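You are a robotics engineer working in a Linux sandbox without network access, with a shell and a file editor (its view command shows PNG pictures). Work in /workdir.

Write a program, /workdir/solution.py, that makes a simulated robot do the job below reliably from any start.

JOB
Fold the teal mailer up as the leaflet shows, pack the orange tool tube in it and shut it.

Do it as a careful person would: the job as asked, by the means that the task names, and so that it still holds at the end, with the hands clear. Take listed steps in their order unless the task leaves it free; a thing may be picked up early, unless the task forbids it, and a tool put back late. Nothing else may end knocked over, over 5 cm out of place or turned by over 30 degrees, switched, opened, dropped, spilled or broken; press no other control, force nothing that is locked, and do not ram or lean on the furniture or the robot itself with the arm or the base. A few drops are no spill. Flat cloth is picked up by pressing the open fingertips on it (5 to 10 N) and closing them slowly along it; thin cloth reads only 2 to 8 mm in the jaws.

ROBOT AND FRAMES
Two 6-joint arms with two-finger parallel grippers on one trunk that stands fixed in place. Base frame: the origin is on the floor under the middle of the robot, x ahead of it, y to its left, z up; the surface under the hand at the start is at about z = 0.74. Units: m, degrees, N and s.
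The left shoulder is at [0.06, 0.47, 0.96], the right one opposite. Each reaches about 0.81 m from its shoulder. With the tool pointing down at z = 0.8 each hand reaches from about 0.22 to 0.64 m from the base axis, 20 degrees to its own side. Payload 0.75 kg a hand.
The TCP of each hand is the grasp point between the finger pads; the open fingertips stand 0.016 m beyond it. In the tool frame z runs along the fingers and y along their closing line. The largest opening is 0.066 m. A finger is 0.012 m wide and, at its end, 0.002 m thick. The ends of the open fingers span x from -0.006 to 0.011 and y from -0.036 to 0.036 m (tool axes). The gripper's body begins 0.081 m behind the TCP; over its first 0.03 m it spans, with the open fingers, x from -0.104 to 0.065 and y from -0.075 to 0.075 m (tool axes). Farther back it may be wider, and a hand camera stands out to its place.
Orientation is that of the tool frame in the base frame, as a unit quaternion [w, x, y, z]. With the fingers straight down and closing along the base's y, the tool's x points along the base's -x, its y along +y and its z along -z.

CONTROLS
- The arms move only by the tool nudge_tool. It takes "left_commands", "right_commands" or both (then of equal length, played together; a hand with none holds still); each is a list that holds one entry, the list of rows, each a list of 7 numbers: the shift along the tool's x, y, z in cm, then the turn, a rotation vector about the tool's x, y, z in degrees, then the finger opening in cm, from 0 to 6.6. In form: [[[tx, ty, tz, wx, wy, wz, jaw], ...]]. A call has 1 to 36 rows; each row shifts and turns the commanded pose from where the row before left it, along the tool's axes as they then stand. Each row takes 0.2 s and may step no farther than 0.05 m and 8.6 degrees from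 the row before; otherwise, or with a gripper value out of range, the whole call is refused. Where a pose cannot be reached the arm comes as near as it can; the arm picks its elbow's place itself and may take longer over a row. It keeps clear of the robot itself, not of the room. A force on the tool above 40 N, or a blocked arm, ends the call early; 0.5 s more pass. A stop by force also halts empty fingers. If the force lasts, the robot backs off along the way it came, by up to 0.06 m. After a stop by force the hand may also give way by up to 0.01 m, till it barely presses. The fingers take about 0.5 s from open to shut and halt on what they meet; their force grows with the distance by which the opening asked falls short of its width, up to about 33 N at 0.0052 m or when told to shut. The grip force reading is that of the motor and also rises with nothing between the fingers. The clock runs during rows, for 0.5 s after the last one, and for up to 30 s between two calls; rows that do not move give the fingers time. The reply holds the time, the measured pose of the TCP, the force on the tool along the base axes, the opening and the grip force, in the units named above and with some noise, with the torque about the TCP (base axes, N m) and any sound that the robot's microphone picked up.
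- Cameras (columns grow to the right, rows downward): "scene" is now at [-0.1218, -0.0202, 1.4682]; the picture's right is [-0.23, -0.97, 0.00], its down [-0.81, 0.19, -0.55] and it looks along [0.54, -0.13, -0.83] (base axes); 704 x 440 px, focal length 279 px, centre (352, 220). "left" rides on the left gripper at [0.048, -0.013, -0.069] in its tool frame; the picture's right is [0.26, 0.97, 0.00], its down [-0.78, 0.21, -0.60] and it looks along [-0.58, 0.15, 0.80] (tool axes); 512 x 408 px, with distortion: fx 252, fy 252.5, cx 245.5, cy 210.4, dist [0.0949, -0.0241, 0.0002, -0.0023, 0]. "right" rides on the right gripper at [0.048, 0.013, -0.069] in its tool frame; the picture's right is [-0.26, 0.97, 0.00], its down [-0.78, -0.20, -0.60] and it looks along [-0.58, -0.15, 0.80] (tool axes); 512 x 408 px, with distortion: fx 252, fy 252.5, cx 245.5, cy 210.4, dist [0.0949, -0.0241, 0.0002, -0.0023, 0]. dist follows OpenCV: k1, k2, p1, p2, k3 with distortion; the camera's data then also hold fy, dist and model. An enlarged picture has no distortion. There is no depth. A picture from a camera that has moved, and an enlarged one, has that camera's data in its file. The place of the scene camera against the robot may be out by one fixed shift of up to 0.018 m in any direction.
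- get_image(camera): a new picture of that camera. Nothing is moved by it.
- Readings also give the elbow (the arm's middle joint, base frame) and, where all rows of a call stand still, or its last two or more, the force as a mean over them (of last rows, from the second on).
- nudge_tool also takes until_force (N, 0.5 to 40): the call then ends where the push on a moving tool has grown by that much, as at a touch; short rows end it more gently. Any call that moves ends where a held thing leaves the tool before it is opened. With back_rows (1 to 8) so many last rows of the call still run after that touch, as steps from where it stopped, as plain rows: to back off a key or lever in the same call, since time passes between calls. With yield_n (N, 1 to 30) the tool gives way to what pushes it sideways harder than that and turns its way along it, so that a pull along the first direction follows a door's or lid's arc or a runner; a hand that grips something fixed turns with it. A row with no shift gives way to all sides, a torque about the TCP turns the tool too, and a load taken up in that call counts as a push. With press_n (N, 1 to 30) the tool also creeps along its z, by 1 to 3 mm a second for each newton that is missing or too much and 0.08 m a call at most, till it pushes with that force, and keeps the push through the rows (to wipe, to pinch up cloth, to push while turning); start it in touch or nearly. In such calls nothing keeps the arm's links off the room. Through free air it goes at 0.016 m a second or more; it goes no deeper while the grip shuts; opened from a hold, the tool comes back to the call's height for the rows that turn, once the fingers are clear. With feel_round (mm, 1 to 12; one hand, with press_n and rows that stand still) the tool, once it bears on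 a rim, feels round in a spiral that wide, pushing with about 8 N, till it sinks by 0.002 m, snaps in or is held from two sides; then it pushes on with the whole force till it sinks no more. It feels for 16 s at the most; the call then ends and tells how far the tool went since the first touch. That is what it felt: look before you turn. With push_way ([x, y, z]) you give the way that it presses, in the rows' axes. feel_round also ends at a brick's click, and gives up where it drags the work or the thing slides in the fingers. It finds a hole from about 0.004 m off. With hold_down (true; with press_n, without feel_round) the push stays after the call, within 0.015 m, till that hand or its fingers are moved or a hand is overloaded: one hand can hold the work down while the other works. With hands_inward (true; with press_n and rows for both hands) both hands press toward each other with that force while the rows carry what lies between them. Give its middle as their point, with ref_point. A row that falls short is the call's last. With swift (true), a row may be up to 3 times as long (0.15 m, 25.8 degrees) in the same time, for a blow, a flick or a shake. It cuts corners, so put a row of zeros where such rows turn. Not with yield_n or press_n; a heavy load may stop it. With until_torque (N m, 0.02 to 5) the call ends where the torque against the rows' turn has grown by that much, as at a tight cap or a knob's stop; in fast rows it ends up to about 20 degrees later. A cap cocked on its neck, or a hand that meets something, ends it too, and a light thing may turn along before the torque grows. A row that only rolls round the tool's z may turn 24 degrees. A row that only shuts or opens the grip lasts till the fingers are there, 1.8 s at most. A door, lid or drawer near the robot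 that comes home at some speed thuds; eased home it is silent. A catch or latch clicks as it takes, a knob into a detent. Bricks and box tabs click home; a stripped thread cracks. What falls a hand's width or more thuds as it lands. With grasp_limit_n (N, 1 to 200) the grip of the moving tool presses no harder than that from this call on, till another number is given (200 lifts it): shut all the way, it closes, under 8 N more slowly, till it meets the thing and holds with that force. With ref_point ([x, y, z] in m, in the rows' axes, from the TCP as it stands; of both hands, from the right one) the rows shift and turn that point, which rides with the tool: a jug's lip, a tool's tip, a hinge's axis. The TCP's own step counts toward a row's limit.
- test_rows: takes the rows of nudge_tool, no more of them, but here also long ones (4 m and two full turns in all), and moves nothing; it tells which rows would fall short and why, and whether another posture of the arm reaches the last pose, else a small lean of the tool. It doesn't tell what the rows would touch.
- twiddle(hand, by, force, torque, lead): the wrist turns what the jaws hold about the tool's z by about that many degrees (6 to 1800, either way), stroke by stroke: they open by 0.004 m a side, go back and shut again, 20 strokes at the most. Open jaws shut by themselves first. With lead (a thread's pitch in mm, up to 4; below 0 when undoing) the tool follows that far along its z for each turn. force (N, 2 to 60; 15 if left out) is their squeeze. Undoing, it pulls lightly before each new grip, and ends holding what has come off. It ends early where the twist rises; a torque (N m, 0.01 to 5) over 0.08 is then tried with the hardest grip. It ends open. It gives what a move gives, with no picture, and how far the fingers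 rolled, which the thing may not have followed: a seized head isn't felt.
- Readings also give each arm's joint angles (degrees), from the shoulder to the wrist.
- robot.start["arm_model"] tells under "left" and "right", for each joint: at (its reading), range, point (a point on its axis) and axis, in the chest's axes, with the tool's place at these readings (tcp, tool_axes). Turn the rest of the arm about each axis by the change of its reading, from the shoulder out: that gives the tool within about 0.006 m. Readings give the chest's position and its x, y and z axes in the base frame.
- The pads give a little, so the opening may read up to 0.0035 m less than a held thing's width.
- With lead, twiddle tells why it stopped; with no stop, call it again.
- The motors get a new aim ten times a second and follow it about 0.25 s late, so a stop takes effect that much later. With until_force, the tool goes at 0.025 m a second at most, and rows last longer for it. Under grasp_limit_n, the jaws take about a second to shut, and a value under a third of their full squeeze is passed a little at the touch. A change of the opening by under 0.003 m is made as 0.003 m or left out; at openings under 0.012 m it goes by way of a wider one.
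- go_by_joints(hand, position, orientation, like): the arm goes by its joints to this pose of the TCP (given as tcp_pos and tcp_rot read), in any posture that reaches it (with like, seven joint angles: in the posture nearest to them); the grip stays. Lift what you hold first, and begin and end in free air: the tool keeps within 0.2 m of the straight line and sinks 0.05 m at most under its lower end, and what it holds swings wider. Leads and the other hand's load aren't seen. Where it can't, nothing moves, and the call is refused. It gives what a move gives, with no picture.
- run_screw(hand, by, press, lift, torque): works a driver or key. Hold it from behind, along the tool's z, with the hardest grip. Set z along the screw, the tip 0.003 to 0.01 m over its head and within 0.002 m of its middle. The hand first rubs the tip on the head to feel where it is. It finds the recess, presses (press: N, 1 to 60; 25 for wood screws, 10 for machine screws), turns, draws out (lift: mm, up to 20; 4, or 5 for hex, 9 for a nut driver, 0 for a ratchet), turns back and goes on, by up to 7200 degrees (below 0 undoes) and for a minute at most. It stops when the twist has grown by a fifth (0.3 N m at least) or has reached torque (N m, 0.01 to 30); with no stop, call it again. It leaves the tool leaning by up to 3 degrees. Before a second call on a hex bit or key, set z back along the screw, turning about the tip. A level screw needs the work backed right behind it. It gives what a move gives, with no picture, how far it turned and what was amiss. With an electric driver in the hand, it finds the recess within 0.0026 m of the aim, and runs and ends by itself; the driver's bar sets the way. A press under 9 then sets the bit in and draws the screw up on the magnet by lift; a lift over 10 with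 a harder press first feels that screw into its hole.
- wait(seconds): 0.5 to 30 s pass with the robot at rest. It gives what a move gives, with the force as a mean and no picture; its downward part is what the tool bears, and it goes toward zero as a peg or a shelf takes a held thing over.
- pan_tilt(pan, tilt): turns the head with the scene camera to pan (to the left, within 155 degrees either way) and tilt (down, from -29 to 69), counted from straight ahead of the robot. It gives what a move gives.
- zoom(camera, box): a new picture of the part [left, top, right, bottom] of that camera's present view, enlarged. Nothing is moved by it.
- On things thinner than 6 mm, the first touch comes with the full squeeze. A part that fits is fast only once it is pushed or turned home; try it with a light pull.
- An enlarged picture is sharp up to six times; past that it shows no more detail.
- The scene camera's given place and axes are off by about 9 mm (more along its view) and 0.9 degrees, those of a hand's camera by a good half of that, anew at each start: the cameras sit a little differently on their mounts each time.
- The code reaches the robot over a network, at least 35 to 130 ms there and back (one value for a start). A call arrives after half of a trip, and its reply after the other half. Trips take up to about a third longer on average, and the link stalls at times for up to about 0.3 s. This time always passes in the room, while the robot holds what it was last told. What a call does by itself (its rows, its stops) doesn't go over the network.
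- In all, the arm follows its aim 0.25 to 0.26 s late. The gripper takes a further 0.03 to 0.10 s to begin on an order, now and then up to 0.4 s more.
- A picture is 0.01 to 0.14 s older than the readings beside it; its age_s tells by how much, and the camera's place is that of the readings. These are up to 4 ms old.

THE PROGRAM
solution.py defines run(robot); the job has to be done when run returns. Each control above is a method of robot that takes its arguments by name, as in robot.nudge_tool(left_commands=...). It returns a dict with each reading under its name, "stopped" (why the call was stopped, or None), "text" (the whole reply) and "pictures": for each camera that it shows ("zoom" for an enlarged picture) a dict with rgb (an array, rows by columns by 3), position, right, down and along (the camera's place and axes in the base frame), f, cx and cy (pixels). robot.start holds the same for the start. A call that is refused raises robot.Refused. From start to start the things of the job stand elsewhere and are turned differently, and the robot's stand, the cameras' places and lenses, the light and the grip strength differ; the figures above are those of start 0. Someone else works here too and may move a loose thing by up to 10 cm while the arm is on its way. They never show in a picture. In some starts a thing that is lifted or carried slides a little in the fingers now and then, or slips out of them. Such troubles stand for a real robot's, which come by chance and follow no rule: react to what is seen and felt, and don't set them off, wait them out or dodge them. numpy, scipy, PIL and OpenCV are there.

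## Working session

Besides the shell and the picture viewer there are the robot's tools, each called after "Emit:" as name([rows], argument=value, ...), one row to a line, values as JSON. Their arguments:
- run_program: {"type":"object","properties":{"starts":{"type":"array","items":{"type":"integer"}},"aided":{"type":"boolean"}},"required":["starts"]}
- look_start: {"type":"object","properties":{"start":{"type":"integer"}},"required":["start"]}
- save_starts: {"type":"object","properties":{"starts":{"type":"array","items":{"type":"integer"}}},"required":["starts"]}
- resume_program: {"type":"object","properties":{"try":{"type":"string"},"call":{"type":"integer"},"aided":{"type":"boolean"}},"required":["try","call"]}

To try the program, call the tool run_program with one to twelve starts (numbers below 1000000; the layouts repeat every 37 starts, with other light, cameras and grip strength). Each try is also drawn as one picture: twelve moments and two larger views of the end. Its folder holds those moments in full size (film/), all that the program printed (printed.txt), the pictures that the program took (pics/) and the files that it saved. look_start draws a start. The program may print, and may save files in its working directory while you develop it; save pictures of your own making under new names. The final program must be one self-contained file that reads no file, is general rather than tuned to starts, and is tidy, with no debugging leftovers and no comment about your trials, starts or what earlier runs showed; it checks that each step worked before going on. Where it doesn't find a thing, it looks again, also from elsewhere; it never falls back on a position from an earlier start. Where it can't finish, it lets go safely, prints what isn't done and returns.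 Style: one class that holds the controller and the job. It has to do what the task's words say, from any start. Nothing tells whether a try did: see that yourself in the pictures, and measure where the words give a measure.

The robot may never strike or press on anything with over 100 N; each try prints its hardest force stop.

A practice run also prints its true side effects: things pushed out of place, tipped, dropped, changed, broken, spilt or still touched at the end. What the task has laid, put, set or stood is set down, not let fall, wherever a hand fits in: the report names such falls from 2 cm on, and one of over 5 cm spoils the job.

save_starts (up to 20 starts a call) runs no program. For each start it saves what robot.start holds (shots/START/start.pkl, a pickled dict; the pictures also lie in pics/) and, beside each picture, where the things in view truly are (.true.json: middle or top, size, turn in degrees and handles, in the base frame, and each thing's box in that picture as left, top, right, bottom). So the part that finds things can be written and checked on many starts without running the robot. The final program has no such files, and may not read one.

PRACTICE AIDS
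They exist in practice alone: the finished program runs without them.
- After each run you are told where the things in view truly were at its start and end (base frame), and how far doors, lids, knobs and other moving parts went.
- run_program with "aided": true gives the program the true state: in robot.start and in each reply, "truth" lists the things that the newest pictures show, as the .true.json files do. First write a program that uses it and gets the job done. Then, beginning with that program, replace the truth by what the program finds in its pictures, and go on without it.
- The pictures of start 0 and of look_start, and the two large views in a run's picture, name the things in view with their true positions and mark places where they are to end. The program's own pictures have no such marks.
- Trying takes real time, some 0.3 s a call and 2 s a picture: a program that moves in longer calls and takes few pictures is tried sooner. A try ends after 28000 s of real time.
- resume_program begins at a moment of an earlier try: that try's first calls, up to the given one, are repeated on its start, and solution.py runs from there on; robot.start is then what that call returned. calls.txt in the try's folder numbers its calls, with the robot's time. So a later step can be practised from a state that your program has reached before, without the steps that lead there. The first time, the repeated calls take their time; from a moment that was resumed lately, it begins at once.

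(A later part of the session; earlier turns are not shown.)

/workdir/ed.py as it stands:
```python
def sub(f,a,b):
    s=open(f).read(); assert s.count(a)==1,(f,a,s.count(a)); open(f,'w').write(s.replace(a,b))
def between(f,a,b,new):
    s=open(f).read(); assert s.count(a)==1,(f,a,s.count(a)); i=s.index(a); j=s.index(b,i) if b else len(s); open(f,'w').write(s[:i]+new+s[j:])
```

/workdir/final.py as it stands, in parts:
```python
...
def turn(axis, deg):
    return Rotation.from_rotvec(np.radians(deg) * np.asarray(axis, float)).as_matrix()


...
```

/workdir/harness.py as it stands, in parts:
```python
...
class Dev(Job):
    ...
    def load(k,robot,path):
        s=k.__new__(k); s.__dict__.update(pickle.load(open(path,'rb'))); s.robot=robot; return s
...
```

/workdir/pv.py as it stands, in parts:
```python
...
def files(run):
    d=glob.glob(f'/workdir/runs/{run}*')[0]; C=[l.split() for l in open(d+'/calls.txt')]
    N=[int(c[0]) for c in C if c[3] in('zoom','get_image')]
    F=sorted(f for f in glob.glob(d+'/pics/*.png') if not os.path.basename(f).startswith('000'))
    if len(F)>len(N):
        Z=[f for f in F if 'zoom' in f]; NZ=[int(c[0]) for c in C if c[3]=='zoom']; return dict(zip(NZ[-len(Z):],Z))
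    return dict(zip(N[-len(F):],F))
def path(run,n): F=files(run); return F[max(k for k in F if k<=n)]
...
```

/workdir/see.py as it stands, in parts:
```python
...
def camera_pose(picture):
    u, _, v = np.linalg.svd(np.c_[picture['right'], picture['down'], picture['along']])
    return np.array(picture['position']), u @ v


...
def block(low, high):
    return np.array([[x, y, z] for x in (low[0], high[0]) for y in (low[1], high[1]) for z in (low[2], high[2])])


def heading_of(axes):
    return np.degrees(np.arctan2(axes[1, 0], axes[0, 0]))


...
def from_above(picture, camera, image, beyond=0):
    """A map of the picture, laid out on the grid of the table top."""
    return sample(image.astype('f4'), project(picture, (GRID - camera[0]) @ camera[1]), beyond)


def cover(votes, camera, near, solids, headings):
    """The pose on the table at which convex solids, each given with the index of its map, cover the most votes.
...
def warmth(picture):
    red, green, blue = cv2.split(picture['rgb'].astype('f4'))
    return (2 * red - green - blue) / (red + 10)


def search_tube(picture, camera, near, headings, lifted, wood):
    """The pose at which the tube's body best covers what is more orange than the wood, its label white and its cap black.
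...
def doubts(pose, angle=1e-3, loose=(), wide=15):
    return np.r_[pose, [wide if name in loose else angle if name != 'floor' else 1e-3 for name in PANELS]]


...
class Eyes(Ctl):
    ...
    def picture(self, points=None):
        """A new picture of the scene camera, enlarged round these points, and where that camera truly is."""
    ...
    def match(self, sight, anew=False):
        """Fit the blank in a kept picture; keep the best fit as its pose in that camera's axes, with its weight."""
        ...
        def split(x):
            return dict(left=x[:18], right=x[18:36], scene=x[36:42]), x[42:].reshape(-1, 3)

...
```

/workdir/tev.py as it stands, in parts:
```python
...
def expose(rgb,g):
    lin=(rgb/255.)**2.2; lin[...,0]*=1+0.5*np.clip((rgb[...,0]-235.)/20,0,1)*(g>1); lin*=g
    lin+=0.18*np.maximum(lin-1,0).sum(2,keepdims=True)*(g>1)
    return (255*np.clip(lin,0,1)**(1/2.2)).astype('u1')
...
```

Emit:
resume_program(try="079_start45", call=592, aided=true)

```text
start 45: the program ran to its end; ended at 1092 s after 112 calls; force stops 0; side effects: none; picture: runs/086_start45/film.png
truly, at the start (base frame, m): teal mailer middle [0.317, -0.044, 0.741], turned -118.0 degrees; orange tool tube middle [0.542, 0.089, 0.753], turned -12.0 degrees; teal mailer inside top [0.32, -0.046, 0.743], turned -118.0 degrees; teal mailer left inner wall middle [0.4, 0.115, 0.741], turned to 0.0 degrees (shut 90.0, open 0.0); teal mailer left wall top middle [0.386, 0.089, 0.741], turned to 0.0 degrees (shut 90.0, open 0.0); teal mailer right back ear middle [0.336, -0.184, 0.741], turned to 0.0 degrees (shut 90.0, open 0.0); teal mailer right lid wing middle [0.417, -0.211, 0.741], turned to 0.0 degrees (shut 90.0, open 0.0); teal mailer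 left outer wall middle [0.372, 0.062, 0.741], turned to -0.0 degrees (shut 90.0, open 0.0); teal mailer left front ear middle [0.298, 0.095, 0.741], turned to -0.0 degrees (shut 90.0, open 0.0); teal mailer back wall middle [0.39, -0.083, 0.741], turned to -0.0 degrees (shut 90.0, open 0.0); teal mailer right outer wall middle [0.261, -0.15, 0.741], turned to -0.0 degrees (shut 90.0, open 0.0); teal mailer lid middle [0.463, -0.12, 0.741], turned to -0.0 degrees (shut 90.0, open 0.0); teal mailer right wall top middle [0.247, -0.177, 0.741], turned to 0.0 degrees (shut 90.0, open 0.0); teal mailer right inner wall middle [0.234, -0.203, 0.741], turned to 0.0 degrees (shut 90.0, open 0.0); teal mailer left back ear middle [0.442, 0.02, 0.741], turned to 0.0 degrees (shut 90.0, open 0.0); teal mailer tuck flap middle [0.531, -0.156, 0.741], turned to -0.0 degrees (shut 90.0, open 0.0)
truly, at the end (base frame, m): teal mailer middle [0.402, -0.026, 0.741], turned -84.0 degrees; orange tool tube middle [0.5, 0.171, 0.753], turned -58.0 degrees; teal mailer inside top [0.406, -0.025, 0.743], turned -84.0 degrees; teal mailer tuck flap middle [0.461, -0.02, 0.927], turned to -1.4 degrees (shut 90.0, open 0.0); pin block middle [0.428, 0.585, 0.752], turned -90.0 degrees; teal mailer right lid wing middle [0.449, -0.101, 0.851], turned to 98.4 degrees (shut 90.0, open 0.0); teal mailer left lid wing middle [0.433, 0.057, 0.851], turned to 98.0 degrees (shut 90.0, open 0.0); teal mailer left wall top middle [0.393, 0.064, 0.794], turned to 92.7 degrees (shut 90.0, open 0.0); teal mailer lid middle [0.46, -0.02, 0.849], turned to -0.2 degrees (shut 90.0, open 0.0); teal mailer left outer wall middle [0.393, 0.067, 0.768], turned to 89.5 degrees (shut 90.0, open 0.0); teal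 mailer left back ear middle [0.425, 0.067, 0.767], turned to 89.5 degrees (shut 90.0, open 0.0); drilled hub middle [0.389, 0.688, 0.754], turned -110.0 degrees; teal mailer left inner wall middle [0.394, 0.06, 0.768], turned to 86.5 degrees (shut 90.0, open 0.0); teal mailer right wall top middle [0.411, -0.116, 0.794], turned to 93.0 degrees (shut 90.0, open 0.0); teal mailer left front ear middle [0.361, 0.061, 0.767], turned to 89.5 degrees (shut 90.0, open 0.0); teal mailer right inner wall middle [0.411, -0.112, 0.768], turned to 86.2 degrees (shut 90.0, open 0.0)
truly, parts that move: teal mailer left inner wall turns from 90 (shut) to 0 (open) degrees: 0 at the start, 0 to 111.5 on the way, 86.5 at the end; teal mailer left wall top turns from 90 (shut) to 0 (open) degrees: 0 at the start, -0.3 to 96.9 on the way, 92.7 at the end; teal mailer right back ear turns from 90 (shut) to 0 (open) degrees: 0 at the start, -34.3 to 172 on the way, 89.5 at the end; teal mailer right lid wing turns from 90 (shut) to 0 (open) degrees: 0 at the start, -1.5 to 172 on the way, 98.4 at the end; teal mailer left outer wall turns from 90 (shut) to 0 (open) degrees: -0 at the start, -0.1 to 90.8 on the way, 89.5 at the end; teal mailer left front ear turns from 90 (shut) to 0 (open) degrees: -0 at the start, -54.4 to 172 on the way, 89.5 at the end; teal mailer back wall turns from 90 (shut) to 0 (open) degrees: -0 at the start, -0 to 149.6 on the way, 89.5 at the end; teal mailer right outer wall turns from 90 (shut) to 0 (open) degrees: -0 at the start, -0.1 to 90.6 on the way, 89.5 at the end
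While trying to pack the tube: the tube is not in the jaws
While trying to pack the tube: the tube is not in the jaws
While trying to put the tube aside: the tube is not in the jaws
While trying to put the tube aside: the tube is not in the jaws
While trying to put the tube aside: the tube is not in the jaws
While trying to put the tube aside: the tube is not in the jaws
While trying to put the tube aside: the tube is not in the jaws
FAILED it is not possible to put the tube aside
{'put the tube aside': 8, 'slide the mailer': 4, 'pack the tube': 2}
```

```bash
cd /workdir; grep -v "^#.* look" runs/086_start45/log.txt | cut -c1-170 | head -70; ls runs/086_start45/pics | grep png | tr '\n' ' '; cat pv.py
```

```text
#593 0s tube 486.0 416.0 18.0 101.6 true 483 407 18 z13 t0
#593 0s STEP pack the tube 
#596 930s tube 486.0 416.0 18.0 111.2 true 483 407 18 z13 t0
#599 934s took 25.6 | bw=89 lbe=90 lfe=90 li=86 lo=90 lt=93 lw=98 rt=93 rw=98 | M[-5 -1  0] 0 t0
#607 949s dropped  | bw=89 fw=90 lfe=90 li=86 lt=93 lw=98 rfe=90 ri=86 ro=90 rt=93 rw=98 | M[-5 -1  0] 0 t0
#608 949s tube 336.0 185.0 -75.2 59.4 true 385 205 -75 z13 t0
#609 949s offset -40.0
#613 956s tube 387.0 227.0 106.0 44.4 true 385 205 -75 z13 t0
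#614 956s tube 390.0 209.0 -74.0 96.9 true 385 205 -75 z13 t0
#615 956s tube 387.0 221.0 106.0 82.6 true 385 205 -75 z13 t0
#615 956s STEP put the tube aside 
#618 964s tube 387.0 221.0 106.0 89.3 true 385 205 -75 z13 t0
#621 968s took 25.6 | bw=89 fw=90 lbe=90 lfe=90 li=86 lo=90 lt=93 lw=98 rfe=90 ri=86 rt=93 | M[-5 -1  0] 0 t0
#630 981s tube 501.0 407.0 -46.0 119.6 true 496 398 -45 z13 t0
#630 981s STEP pack the tube 
#633 987s tube 501.0 407.0 -44.0 110.4 true 496 398 -45 z13 t0
#636 992s took 25.6 | bw=89 lbe=90 lfe=90 li=86 lo=90 lt=93 lw=98 rt=93 rw=98 | M[-5 -2  0] 0 t0
#644 1004s dropped  | bw=90 fw=90 lbe=90 lfe=90 li=86 lo=90 lt=93 lw=98 ri=86 rt=93 rw=98 | M[  3 -39   0] 4 t0
#645 1004s tube 345.0 137.0 -61.5 62.2 true 364 134 -66 z40 t81
#648 1004s offset -40.0
#652 1012s tube 345.0 149.0 72.0 10.8 true 364 134 -66 z40 t81
#653 1012s tube 399.0 149.0 -60.0 75.9 true 364 134 -66 z40 t81
#654 1012s tube 399.0 149.0 -60.0 76.0 true 364 134 -66 z40 t81
#654 1012s STEP put the tube aside 
#657 1020s tube 399.0 149.0 -60.0 77.1 true 364 134 -66 z40 t81
#660 1026s took 0.0 | bw=90 fw=90 lbe=90 lfe=90 li=86 lo=90 lt=93 lw=98 ri=86 rt=93 rw=98 | M[-6 -3  0] 1 t0 lerr[ 1 -9 17]
#664 1031s tube 411.0 155.0 -66.0 74.4 true 389 145 -64 z13 t90
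#664 1031s STEP put the tube aside 
#667 1036s tube 411.0 155.0 -66.0 80.1 true 389 145 -64 z13 t90
#670 1041s took 0.0 | bw=90 fw=90 lbe=90 lfe=90 li=86 lo=90 lt=93 lw=98 rbe=90 ri=86 rw=98 | M[-6  0  0] 0 t0 lerr[  1 -11  17]
#674 1046s tube 438.0 158.0 -60.0 75.6 true 417 148 -58 z13 t90
#674 1046s STEP put the tube aside 
#677 1050s tube 435.0 155.0 -68.0 80.1 true 417 148 -58 z13 t90
#680 1056s took 0.0 | bw=90 fw=90 lbe=90 lfe=90 li=86 lo=90 lt=93 lw=98 rbe=90 ri=86 rw=98 | M[-6  0  0] 0 t0 lerr[ 3 -8 16]
#684 1061s tube 468.0 164.0 -66.0 72.0 true 446 154 -58 z13 t90
#684 1061s STEP put the tube aside 
#687 1066s tube 465.0 164.0 -66.0 79.4 true 446 154 -58 z13 t90
#690 1071s took 0.0 | bw=90 fw=90 lbe=90 lfe=90 li=86 lo=90 lt=93 lw=98 rbe=90 ri=86 rw=98 | M[-6  0  0] 0 t0 lerr[ 4 -7 16]
#694 1076s tube 498.0 173.0 -54.0 71.5 true 475 161 -58 z13 t90
#694 1076s STEP put the tube aside 
#697 1081s tube 498.0 173.0 -54.0 78.1 true 475 161 -58 z13 t90
#700 1086s took 0.0 | bw=90 fw=90 lbe=90 lfe=90 li=86 lo=90 lt=93 lw=98 rbe=90 ri=86 rw=98 | M[-6  0  0] 0 t0 lerr[ 4 -8 16]
#704 1091s tube 525.0 182.0 -56.0 70.2 true 500 171 -58 z13 t90
#704 1091s STEP put the tube aside 
645_zoom.png 646_zoom.png 649_zoom.png 652_zoom.png 660_zoom.png 661_zoom.png 662_zoom.png 666_zoom.png 667_zoom.png 668_zoom.png 669_zoom.png 672_zoom.png 675_zoom.png 683_zoom.png 684_zoom.png 687_zoom.png 690_zoom.png 699_zoom.png 700_zoom.png 701_zoom.png 702_scene.png 703_zoom.png 706_zoom.png 707_zoom.png 708_zoom.png 709_zoom.png 712_zoom.png 715_zoom.png 718_zoom.png 719_zoom.png 722_zoom.png 725_zoom.png 728_zoom.png 729_zoom.png 732_zoom.png 735_zoom.png 739_zoom.png 740_zoom.png 743_zoom.png 746_zoom.png 749_zoom.png 750_zoom.png 753_zoom.png 756_zoom.png 759_zoom.png 760_zoom.png """pv.py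 COLS SCALE run:call,call,... -> m.png (pictures by call number; last picture at or before that call)"""
import sys,glob,os
from PIL import Image,ImageDraw
def files(run):
    d=glob.glob(f'/workdir/runs/{run}*')[0]; C=[l.split() for l in open(d+'/calls.txt')]
    N=[int(c[0]) for c in C if c[3] in('zoom','get_image')]
    F=sorted(f for f in glob.glob(d+'/pics/*.png') if not os.path.basename(f).startswith('000'))
    if len(F)>len(N):
        Z=[f for f in F if 'zoom' in f]; NZ=[int(c[0]) for c in C if c[3]=='zoom']; return dict(zip(NZ[-len(Z):],Z))
    return dict(zip(N[-len(F):],F))
def path(run,n): F=files(run); return F[max(k for k in F if k<=n)]
if __name__=='__main__':
    cols,sc=int(sys.argv[1]),float(sys.argv[2]); L=[]
    for a in sys.argv[3:]:
        run,ns=a.split(':')
        for n in ns.split(','):
            i=Image.open(path(run,int(n))).convert('RGB'); i=i.resize((int(704*sc),int(440*sc)),Image.LANCZOS); d=ImageDraw.Draw(i); d.rectangle([0,0,110,11],fill=(0,0,0)); d.text((2,0),f'{run} {n}',fill=(255,255,0)); L.append(i)
    w,h=L[0].size; W=Image.new('RGB',(w*cols,h*-(-len(L)//cols)))
    for k,i in enumerate(L): W.paste(i,(k%cols*w,k//cols*h))
    W.save('/workdir/m.png')
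```

```bash
cd /workdir && python3 pv.py 4 0.5 086_start45:607,613,614,615,644,645,653,657,660,664,667,670
```

```text
(no output)
```

View /workdir/m.png

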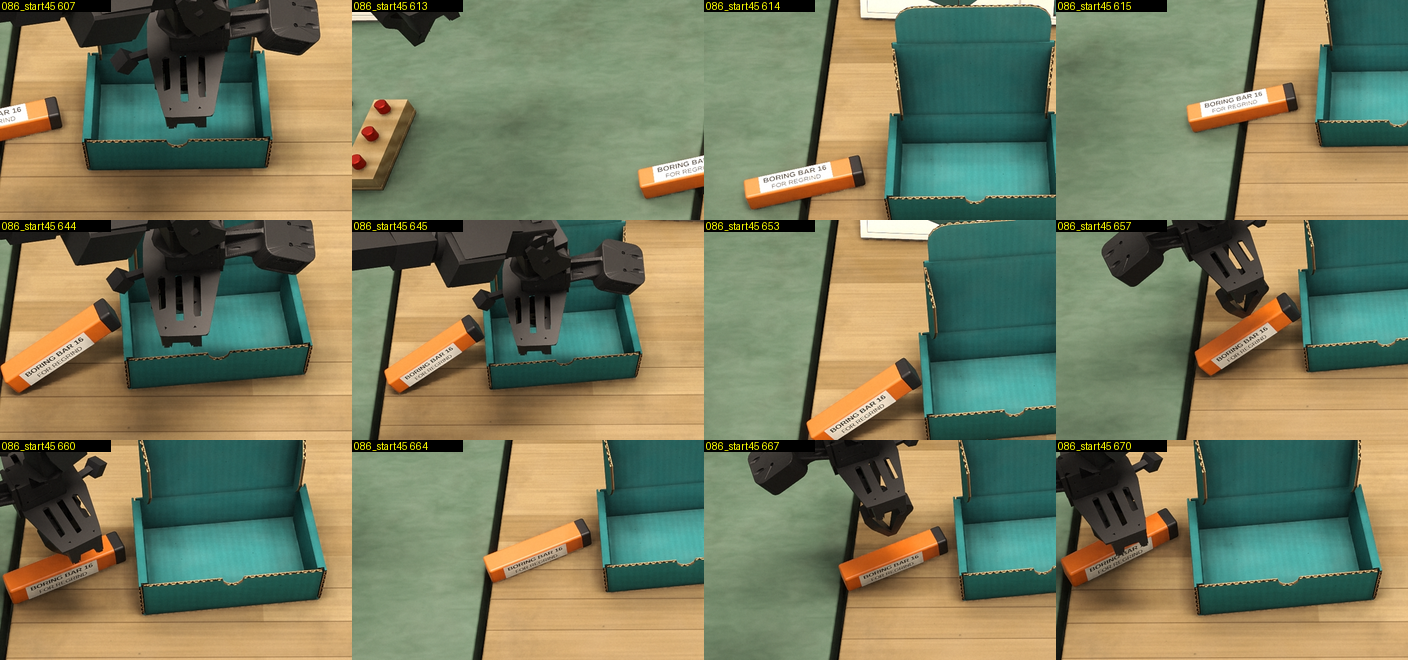

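```bash
cd /workdir && cat > ttr.py <<'E'
"""tube detector against logged truth"""
from tev import *
import pv
from collections import defaultdict
def build():
    D=[]
    for d in sorted(glob.glob('runs/07[89]_start*')+glob.glob('runs/068_start*')+glob.glob('runs/086*')+glob.glob('runs/087*')):
        st=sorted(glob.glob(d+'/c*.pkl'),key=lambda f:int(f.split('/c')[-1][:-4]))
        if not st: continue
        S=pickle.load(open(st[-1],'rb')); F=pv.files(d[5:]); last=None
        for l in open(d+'/log.txt'):
            m=re.match(r'#(\d+) \d+s tube (\S+) (\S+) (\S+) (\S+) true (\S+) (\S+) (\S+) z(\S+) t(\S+)',l)
            if not m: continue
            n,x,y,h,sc,tx,ty,th,z,t=map(float,m.groups())
            if int(n) not in F or 5<t<85 or sc<45 and '086' not in d: continue
            kind='side' if t>80 else 'held' if z>40 else 'box' if abs(ty)<60 and n>400 else 'park' if ty>300 else 'bench'
            if kind=='side' and z>20: continue
            key=(kind,tx,ty)
            if key==last and kind=='park': continue
            last=key; D.append((kind,F[int(n)],float(S['wood']),S['fault']['scene'],np.array([tx/1000,ty/1000,.74]),th,z-13 if kind in('held','box') else 0))
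    return D
def one(d):
    kind,f,wood,fault,at,th,z=d; p=load(f); c=camera_pose(p); cam=c[0]+fault[:3],Rotation.from_rotvec(fault[3:]).as_matrix()@c[1]; rgb=p['rgb']; o=[]
    for g in (1,1.5):
        p['rgb']=expose(rgb,g); hs=th+np.arange(-24,25,12)+3 if kind in('held','box') else range(0,360,12)
        (pl,ax),_=M.search_tube(p,cam,at,hs,z,wood); (pl,ax),sc=M.search_tube(p,cam,pl,heading_of(ax)+np.arange(-8,9,2),z,wood)
        o.append([*(1000*(pl-at)@turn(Z,th))[:2],(heading_of(ax)-th+180)%360-180,sc])
    return o
if __name__=='__main__':
    import importlib; M=importlib.import_module(sys.argv[1]); D=build()
    with Pool(2) as P: R=np.array(P.map(one,D))
    for kind in('bench','park','held','box','side'):
        I=[i for i,d in enumerate(D) if d[0]==kind]
        for k in(0,1):
            r=R[I,k]; fl=abs(r[:,2])>90; ok=r[~fl]
            print(kind,(1,1.5)[k],len(I),'flips',[D[i][1][5:].replace('/pics','') for i,b in zip(I,fl) if b][:4],fl.sum(),'rms',np.sqrt((ok[:,:3]**2).mean(0)).round(1),'max',abs(ok[:,:3]).max(0).round(0) if len(ok) else '','score min/med',r[:,3].min().round(2),np.median(r[:,3]).round(2))
E
cp see.py see_v11.py; python3 - <<'E'
from ed import *
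between('see.py',"def search_tube(","def doubts(",'''def search_tube(picture, camera, near, headings, lifted, wood):
    """The pose at which the tube's ends best cover what is more orange than the wood, its middle the label and its cap black.

    Also gives how well it does. Glare bleaches the body, so pale ends count too if label and cap are both there."""
    red, green, blue = cv2.split(picture['rgb'].astype('f4'))
    hue, strength, light = cv2.split(cv2.cvtColor(picture['rgb'].astype('f4') / 255, cv2.COLOR_RGB2HSV))
    warm = from_above(picture, camera, np.maximum(warmth(picture) * (np.abs(hue - 26) < 13) * (light > 0.3), wood + 0.05), wood)
    orange = np.clip((cv2.morphologyEx(warm, cv2.MORPH_TOPHAT, np.ones((19, 19))) - 0.05) / 0.08, 0, 1)
    pale, white, black = (from_above(picture, camera, image) for image in (
        (np.abs(hue - 39) < 26) & (strength > 0.17) & (light > 0.93), (strength < 0.16) & (light > 0.45) | (red < 1.45 * blue) & (red > green) & (light > 0.45),
        (green - red < 11) & (red - blue < 24) & (light < 0.4)))
    votes = np.maximum(orange, 0.35 * pale) - 0.3 * white, 0.6 * np.maximum(white, orange), 0.7 * black
    solids = [(kind, block((start, -13, lifted), (end, 13, lifted + 26))) for kind, start, end in ((0, -65, -40), (1, -40, 32), (0, 32, 52), (2, 52, 65))]
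    pose, (ends, middle, cap) = cover(votes, camera, near, solids, headings)
    return pose, ends + min(middle, cap, 2 * ends)


''')
E
OMP_NUM_THREADS=1 python3 - <<'E'
from tev import *
import pv
for n,pts in((615,[(470,195),(462,205),(260,225),(350,205),(340,235),(300,330),(550,330)]),(664,[(455,180),(462,200),(285,265),(380,230),(370,205),(400,350)])):
    rgb=load(pv.path('086_start45',n))['rgb']; print([tuple(int(v) for v in rgb[y,x]) for x,y in pts])
E
for m in see_v10 see_v11 see; do echo $m; OMP_NUM_THREADS=1 python3 ttr.py $m; done
```

```text
[(116, 108, 101), (50, 20, 5), (140, 150, 117), (250, 248, 247), (165, 73, 21), (140, 159, 129), (196, 156, 103)]
[(91, 72, 65), (36, 23, 16), (192, 80, 15), (157, 139, 117), (255, 181, 100), (211, 169, 114)]
see_v10
bench 1 32 flips ['dir/runs/068_start19/029_zoom.png', 'dir/runs/086_start45/667_zoom.png', 'dir/runs/086_start45/672_zoom.png'] 3 rms [4.7 6.1 1.1] max [10. 10.  2.] score min/med 0.44 0.8
bench 1.5 32 flips ['dir/runs/086_start45/667_zoom.png', 'dir/runs/086_start45/672_zoom.png'] 2 rms [4.4 5.4 1.3] max [10. 10.  2.] score min/med 0.31 0.64
park 1 20 flips [] 0 rms [6.4 7.9 1.1] max [15. 16.  3.] score min/med 0.66 0.78
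park 1.5 20 flips [] 0 rms [6.6 7.7 1. ] max [15. 16.  3.] score min/med 0.23 0.63
see_v11
bench 1 32 flips ['dir/runs/078_start40/028_zoom.png', 'dir/runs/086_start45/661_zoom.png', 'dir/runs/086_start45/668_zoom.png', 'dir/runs/086_start45/669_zoom.png'] 5 rms [5.4 6.1 1.6] max [11. 10.  3.] score min/med 0.46 1.07
bench 1.5 32 flips ['dir/runs/078_start40/028_zoom.png', 'dir/runs/086_start45/661_zoom.png', 'dir/runs/086_start45/667_zoom.png', 'dir/runs/086_start45/668_zoom.png'] 5 rms [5.  5.7 1.3] max [10. 10.  3.] score min/med 0.36 0.93
park 1 20 flips [] 0 rms [6.5 7.8 0.9] max [15. 16.  2.] score min/med 0.98 1.08
park 1.5 20 flips [] 0 rms [6.4 7.6 1.1] max [15. 16.  3.] score min/med 0.66 1.0
see
bench 1 32 flips [] 0 rms [4.4 4.7 1.2] max [11.  8.  5.] score min/med 0.29 1.2
bench 1.5 32 flips ['dir/runs/086_start45/667_zoom.png'] 1 rms [4.  4.5 0.9] max [8. 7. 2.] score min/med 0.17 1.05
park 1 20 flips [] 0 rms [6.5 6.7 0.8] max [13. 14.  2.] score min/med 1.12 1.19
park 1.5 20 flips [] 0 rms [6.1 6.7 1. ] max [13. 14.  3.] score min/med 0.79 1.04/workdir/ttr.py:36: RuntimeWarning: Mean of empty slice.
  print(kind,(1,1.5)[k],len(I),'flips',[D[i][1][5:].replace('/pics','') for i,b in zip(I,fl) if b][:4],fl.sum(),'rms',np.sqrt((ok[:,:3]**2).mean(0)).round(1),'max',abs(ok[:,:3]).max(0).round(0) if len(ok) else '','score min/med',r[:,3].min().round(2),np.median(r[:,3]).round(2))
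numpy/_core/_methods.py:136: RuntimeWarning: invalid value encountered in divide
  ret = um.true_divide(
Traceback (most recent call last):
  File "/workdir/ttr.py", line 36, in <module>
    print(kind,(1,1.5)[k],len(I),'flips',[D[i][1][5:].replace('/pics','') for i,b in zip(I,fl) if b][:4],fl.sum(),'rms',np.sqrt((ok[:,:3]**2).mean(0)).round(1),'max',abs(ok[:,:3]).max(0).round(0) if len(ok) else '','score min/med',r[:,3].min().round(2),np.median(r[:,3]).round(2))
                                                                                                                                                                                                                                       ~~~~~~~~~~^^
ValueError: zero-size array to reduction operation minimum which has no identity
/workdir/ttr.py:36: RuntimeWarning: Mean of empty slice.
  print(kind,(1,1.5)[k],len(I),'flips',[D[i][1][5:].replace('/pics','') for i,b in zip(I,fl) if b][:4],fl.sum(),'rms',np.sqrt((ok[:,:3]**2).mean(0)).round(1),'max',abs(ok[:,:3]).max(0).round(0) if len(ok) else '','score min/med',r[:,3].min().round(2),np.median(r[:,3]).round(2))
numpy/_core/_methods.py:136: RuntimeWarning: invalid value encountered in divide
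  ret = um.true_divide(
Traceback (most recent call last):
  File "/workdir/ttr.py", line 36, in <module>
    print(kind,(1,1.5)[k],len(I),'flips',[D[i][1][5:].replace('/pics','') for i,b in zip(I,fl) if b][:4],fl.sum(),'rms',np.sqrt((ok[:,:3]**2).mean(0)).round(1),'max',abs(ok[:,:3]).max(0).round(0) if len(ok) else '','score min/med',r[:,3].min().round(2),np.median(r[:,3]).round(2))
                                                                                                                                                                                                                                       ~~~~~~~~~~^^
ValueError: zero-size array to reduction operation minimum which has no identity
/workdir/ttr.py:36: RuntimeWarning: Mean of empty slice.
  print(kind,(1,1.5)[k],len(I),'flips',[D[i][1][5:].replace('/pics','') for i,b in zip(I,fl) if b][:4],fl.sum(),'rms',np.sqrt((ok[:,:3]**2).mean(0)).round(1),'max',abs(ok[:,:3]).max(0).round(0) if len(ok) else '','score min/med',r[:,3].min().round(2),np.median(r[:,3]).round(2))
numpy/_core/_methods.py:136: RuntimeWarning: invalid value encountered in divide
  ret = um.true_divide(
Traceback (most recent call last):
  File "/workdir/ttr.py", line 36, in <module>
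    print(kind,(1,1.5)[k],len(I),'flips',[D[i][1][5:].replace('/pics','') for i,b in zip(I,fl) if b][:4],fl.sum(),'rms',np.sqrt((ok[:,:3]**2).mean(0)).round(1),'max',abs(ok[:,:3]).max(0).round(0) if len(ok) else '','score min/med',r[:,3].min().round(2),np.median(r[:,3]).round(2))
                                                                                                                                                                                                                                       ~~~~~~~~~~^^
ValueError: zero-size array to reduction operation minimum which has no identity
```

```bash
cd /workdir && ls && cat ttr.py && grep -n "def " see.py
```

```text
__pycache__
a.txt
b.txt
build.py
c.txt
cal.pkl
cal2.pkl
cal3.pkl
cal4.pkl
cam18.pkl
cand.pkl
clr.py
core.py
ctl.py
ctl_v10.py
ctl_v2.py
ctl_v3.py
ctl_v5.py
ctl_v6.py
dev.py
dry.py
dv.py
ed.py
endv.py
final.py
final_v10.py
final_v11.py
flat.png
harness.py
harness_v1.py
hl.sh
job.py
job_v10.py
job_v4.py
job_v5.py
job_v6.py
kin.py
last.sh
lg.sh
lit.py
m.png
m1.py
m2.png
m2.py
mock.py
mont.py
o.txt
ops.py
ops_v1.py
ops_v10.py
ops_v2.py
ops_v3.py
ops_v4.py
ops_v5.py
ops_v6.py
ops_v7.py
ops_v8.py
ops_v9.py
pics
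plot.py
pv.py
runs
see.py
see_v10.py
see_v11.py
see_v3.py
see_v5.py
see_v6.py
shots
sides.py
solution.py
st.sh
start0
stub.py
t1.py
t10.py
t11.py
t12.py
t13.py
t2.py
t20.py
t21.py
t22.py
t23.py
t24.py
t25.py
t26.py
t3.py
t4.py
t5.py
t6.py
t69.py
t7.py
t70.py
t71.py
t72.py
t73.py
t74.py
t75.py
t8.py
t9.py
tds.pkl
tds.py
tds2.pkl
tev.py
tev_new.pkl
tev_old.pkl
tneg.py
ttr.py
tvw.py
twide.py
v1.py
v10.py
v11.py
v12.py
v13.py
v14.py
v15.py
v2.py
v3.py
v4.py
v5.py
v6.py
v7.py
v8.py
v9.py
views.pkl
vis.py
ws.py
"""tube detector against logged truth"""
from tev import *
import pv
from collections import defaultdict
def build():
    D=[]
    for d in sorted(glob.glob('runs/07[89]_start*')+glob.glob('runs/068_start*')+glob.glob('runs/086*')+glob.glob('runs/087*')):
        st=sorted(glob.glob(d+'/c*.pkl'),key=lambda f:int(f.split('/c')[-1][:-4]))
        if not st: continue
        S=pickle.load(open(st[-1],'rb')); F=pv.files(d[5:]); last=None
        for l in open(d+'/log.txt'):
            m=re.match(r'#(\d+) \d+s tube (\S+) (\S+) (\S+) (\S+) true (\S+) (\S+) (\S+) z(\S+) t(\S+)',l)
            if not m: continue
            n,x,y,h,sc,tx,ty,th,z,t=map(float,m.groups())
            if int(n) not in F or 5<t<85 or sc<45 and '086' not in d: continue
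            kind='side' if t>80 else 'held' if z>40 else 'box' if abs(ty)<60 and n>400 else 'park' if ty>300 else 'bench'
            if kind=='side' and z>20: continue
            key=(kind,tx,ty)
            if key==last and kind=='park': continue
            last=key; D.append((kind,F[int(n)],float(S['wood']),S['fault']['scene'],np.array([tx/1000,ty/1000,.74]),th,z-13 if kind in('held','box') else 0))
    return D
def one(d):
    kind,f,wood,fault,at,th,z=d; p=load(f); c=camera_pose(p); cam=c[0]+fault[:3],Rotation.from_rotvec(fault[3:]).as_matrix()@c[1]; rgb=p['rgb']; o=[]
    for g in (1,1.5):
        p['rgb']=expose(rgb,g); hs=th+np.arange(-24,25,12)+3 if kind in('held','box') else range(0,360,12)
        (pl,ax),_=M.search_tube(p,cam,at,hs,z,wood); (pl,ax),sc=M.search_tube(p,cam,pl,heading_of(ax)+np.arange(-8,9,2),z,wood)
        o.append([*(1000*(pl-at)@turn(Z,th))[:2],(heading_of(ax)-th+180)%360-180,sc])
    return o
if __name__=='__main__':
    import importlib; M=importlib.import_module(sys.argv[1]); D=build()
    with Pool(2) as P: R=np.array(P.map(one,D))
    for kind in('bench','park','held','box','side'):
        I=[i for i,d in enumerate(D) if d[0]==kind]
        for k in(0,1):
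            r=R[I,k]; fl=abs(r[:,2])>90; ok=r[~fl]
            print(kind,(1,1.5)[k],len(I),'flips',[D[i][1][5:].replace('/pics','') for i,b in zip(I,fl) if b][:4],fl.sum(),'rms',np.sqrt((ok[:,:3]**2).mean(0)).round(1),'max',abs(ok[:,:3]).max(0).round(0) if len(ok) else '','score min/med',r[:,3].min().round(2),np.median(r[:,3]).round(2))
7:def blank():
9:    def both(half):
30:def slabs():
58:def folded(angles):
70:def carried_by(name):
77:def camera_pose(picture):
82:def project(picture, points):
94:def sample(image, pixels, beyond=0):
98:def colours(picture):
108:def cast(frames, eye, rays):
122:def borders(picture, eye, view, frames):
143:def offsets(picture, pixels, out, span):
159:def fit(picture, camera, pose, angles, doubt, spans=(14, 9, 6, 4, 3, 3)):
184:def corners(angles):
190:def block(low, high):
194:def heading_of(axes):
202:def from_above(picture, camera, image, beyond=0):
207:def cover(votes, camera, near, solids, headings):
229:def search(picture, camera, near, angles, headings):
238:def lid_angle(picture, camera, pose):
251:def warmth(picture):
256:def search_tube(picture, camera, near, headings, lifted, wood):
273:def doubts(pose, angle=1e-3, loose=(), wide=15):
277:def share(result):
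283:def merit(result):
299:    def picture(self, points=None):
311:    def true_camera(self, name, picture, q, fault):
319:    def extent(self, pose=None):
323:    def turn_head(self, pan):
330:    def seek(self, thing, find):
341:    def find_blank(self, headings):
350:    def sight(self, name):
359:    def match(self, sight, anew=False):
375:    def adjust(self):
380:        def split(x):
383:        def errors(x):
400:    def calibrate(self, *rounds):
430:    def measure(self, pose, angles, creases, loose):
442:    def locate(self, creases, loose):
452:    def look(self, *creases):
465:    def rolled(self, hand):
470:    def guesses(crease):
479:    def spot_tube(self, near, lifted=0, axes=None):
490:    def find_tube(self):
501:    def study_bench(self):
```

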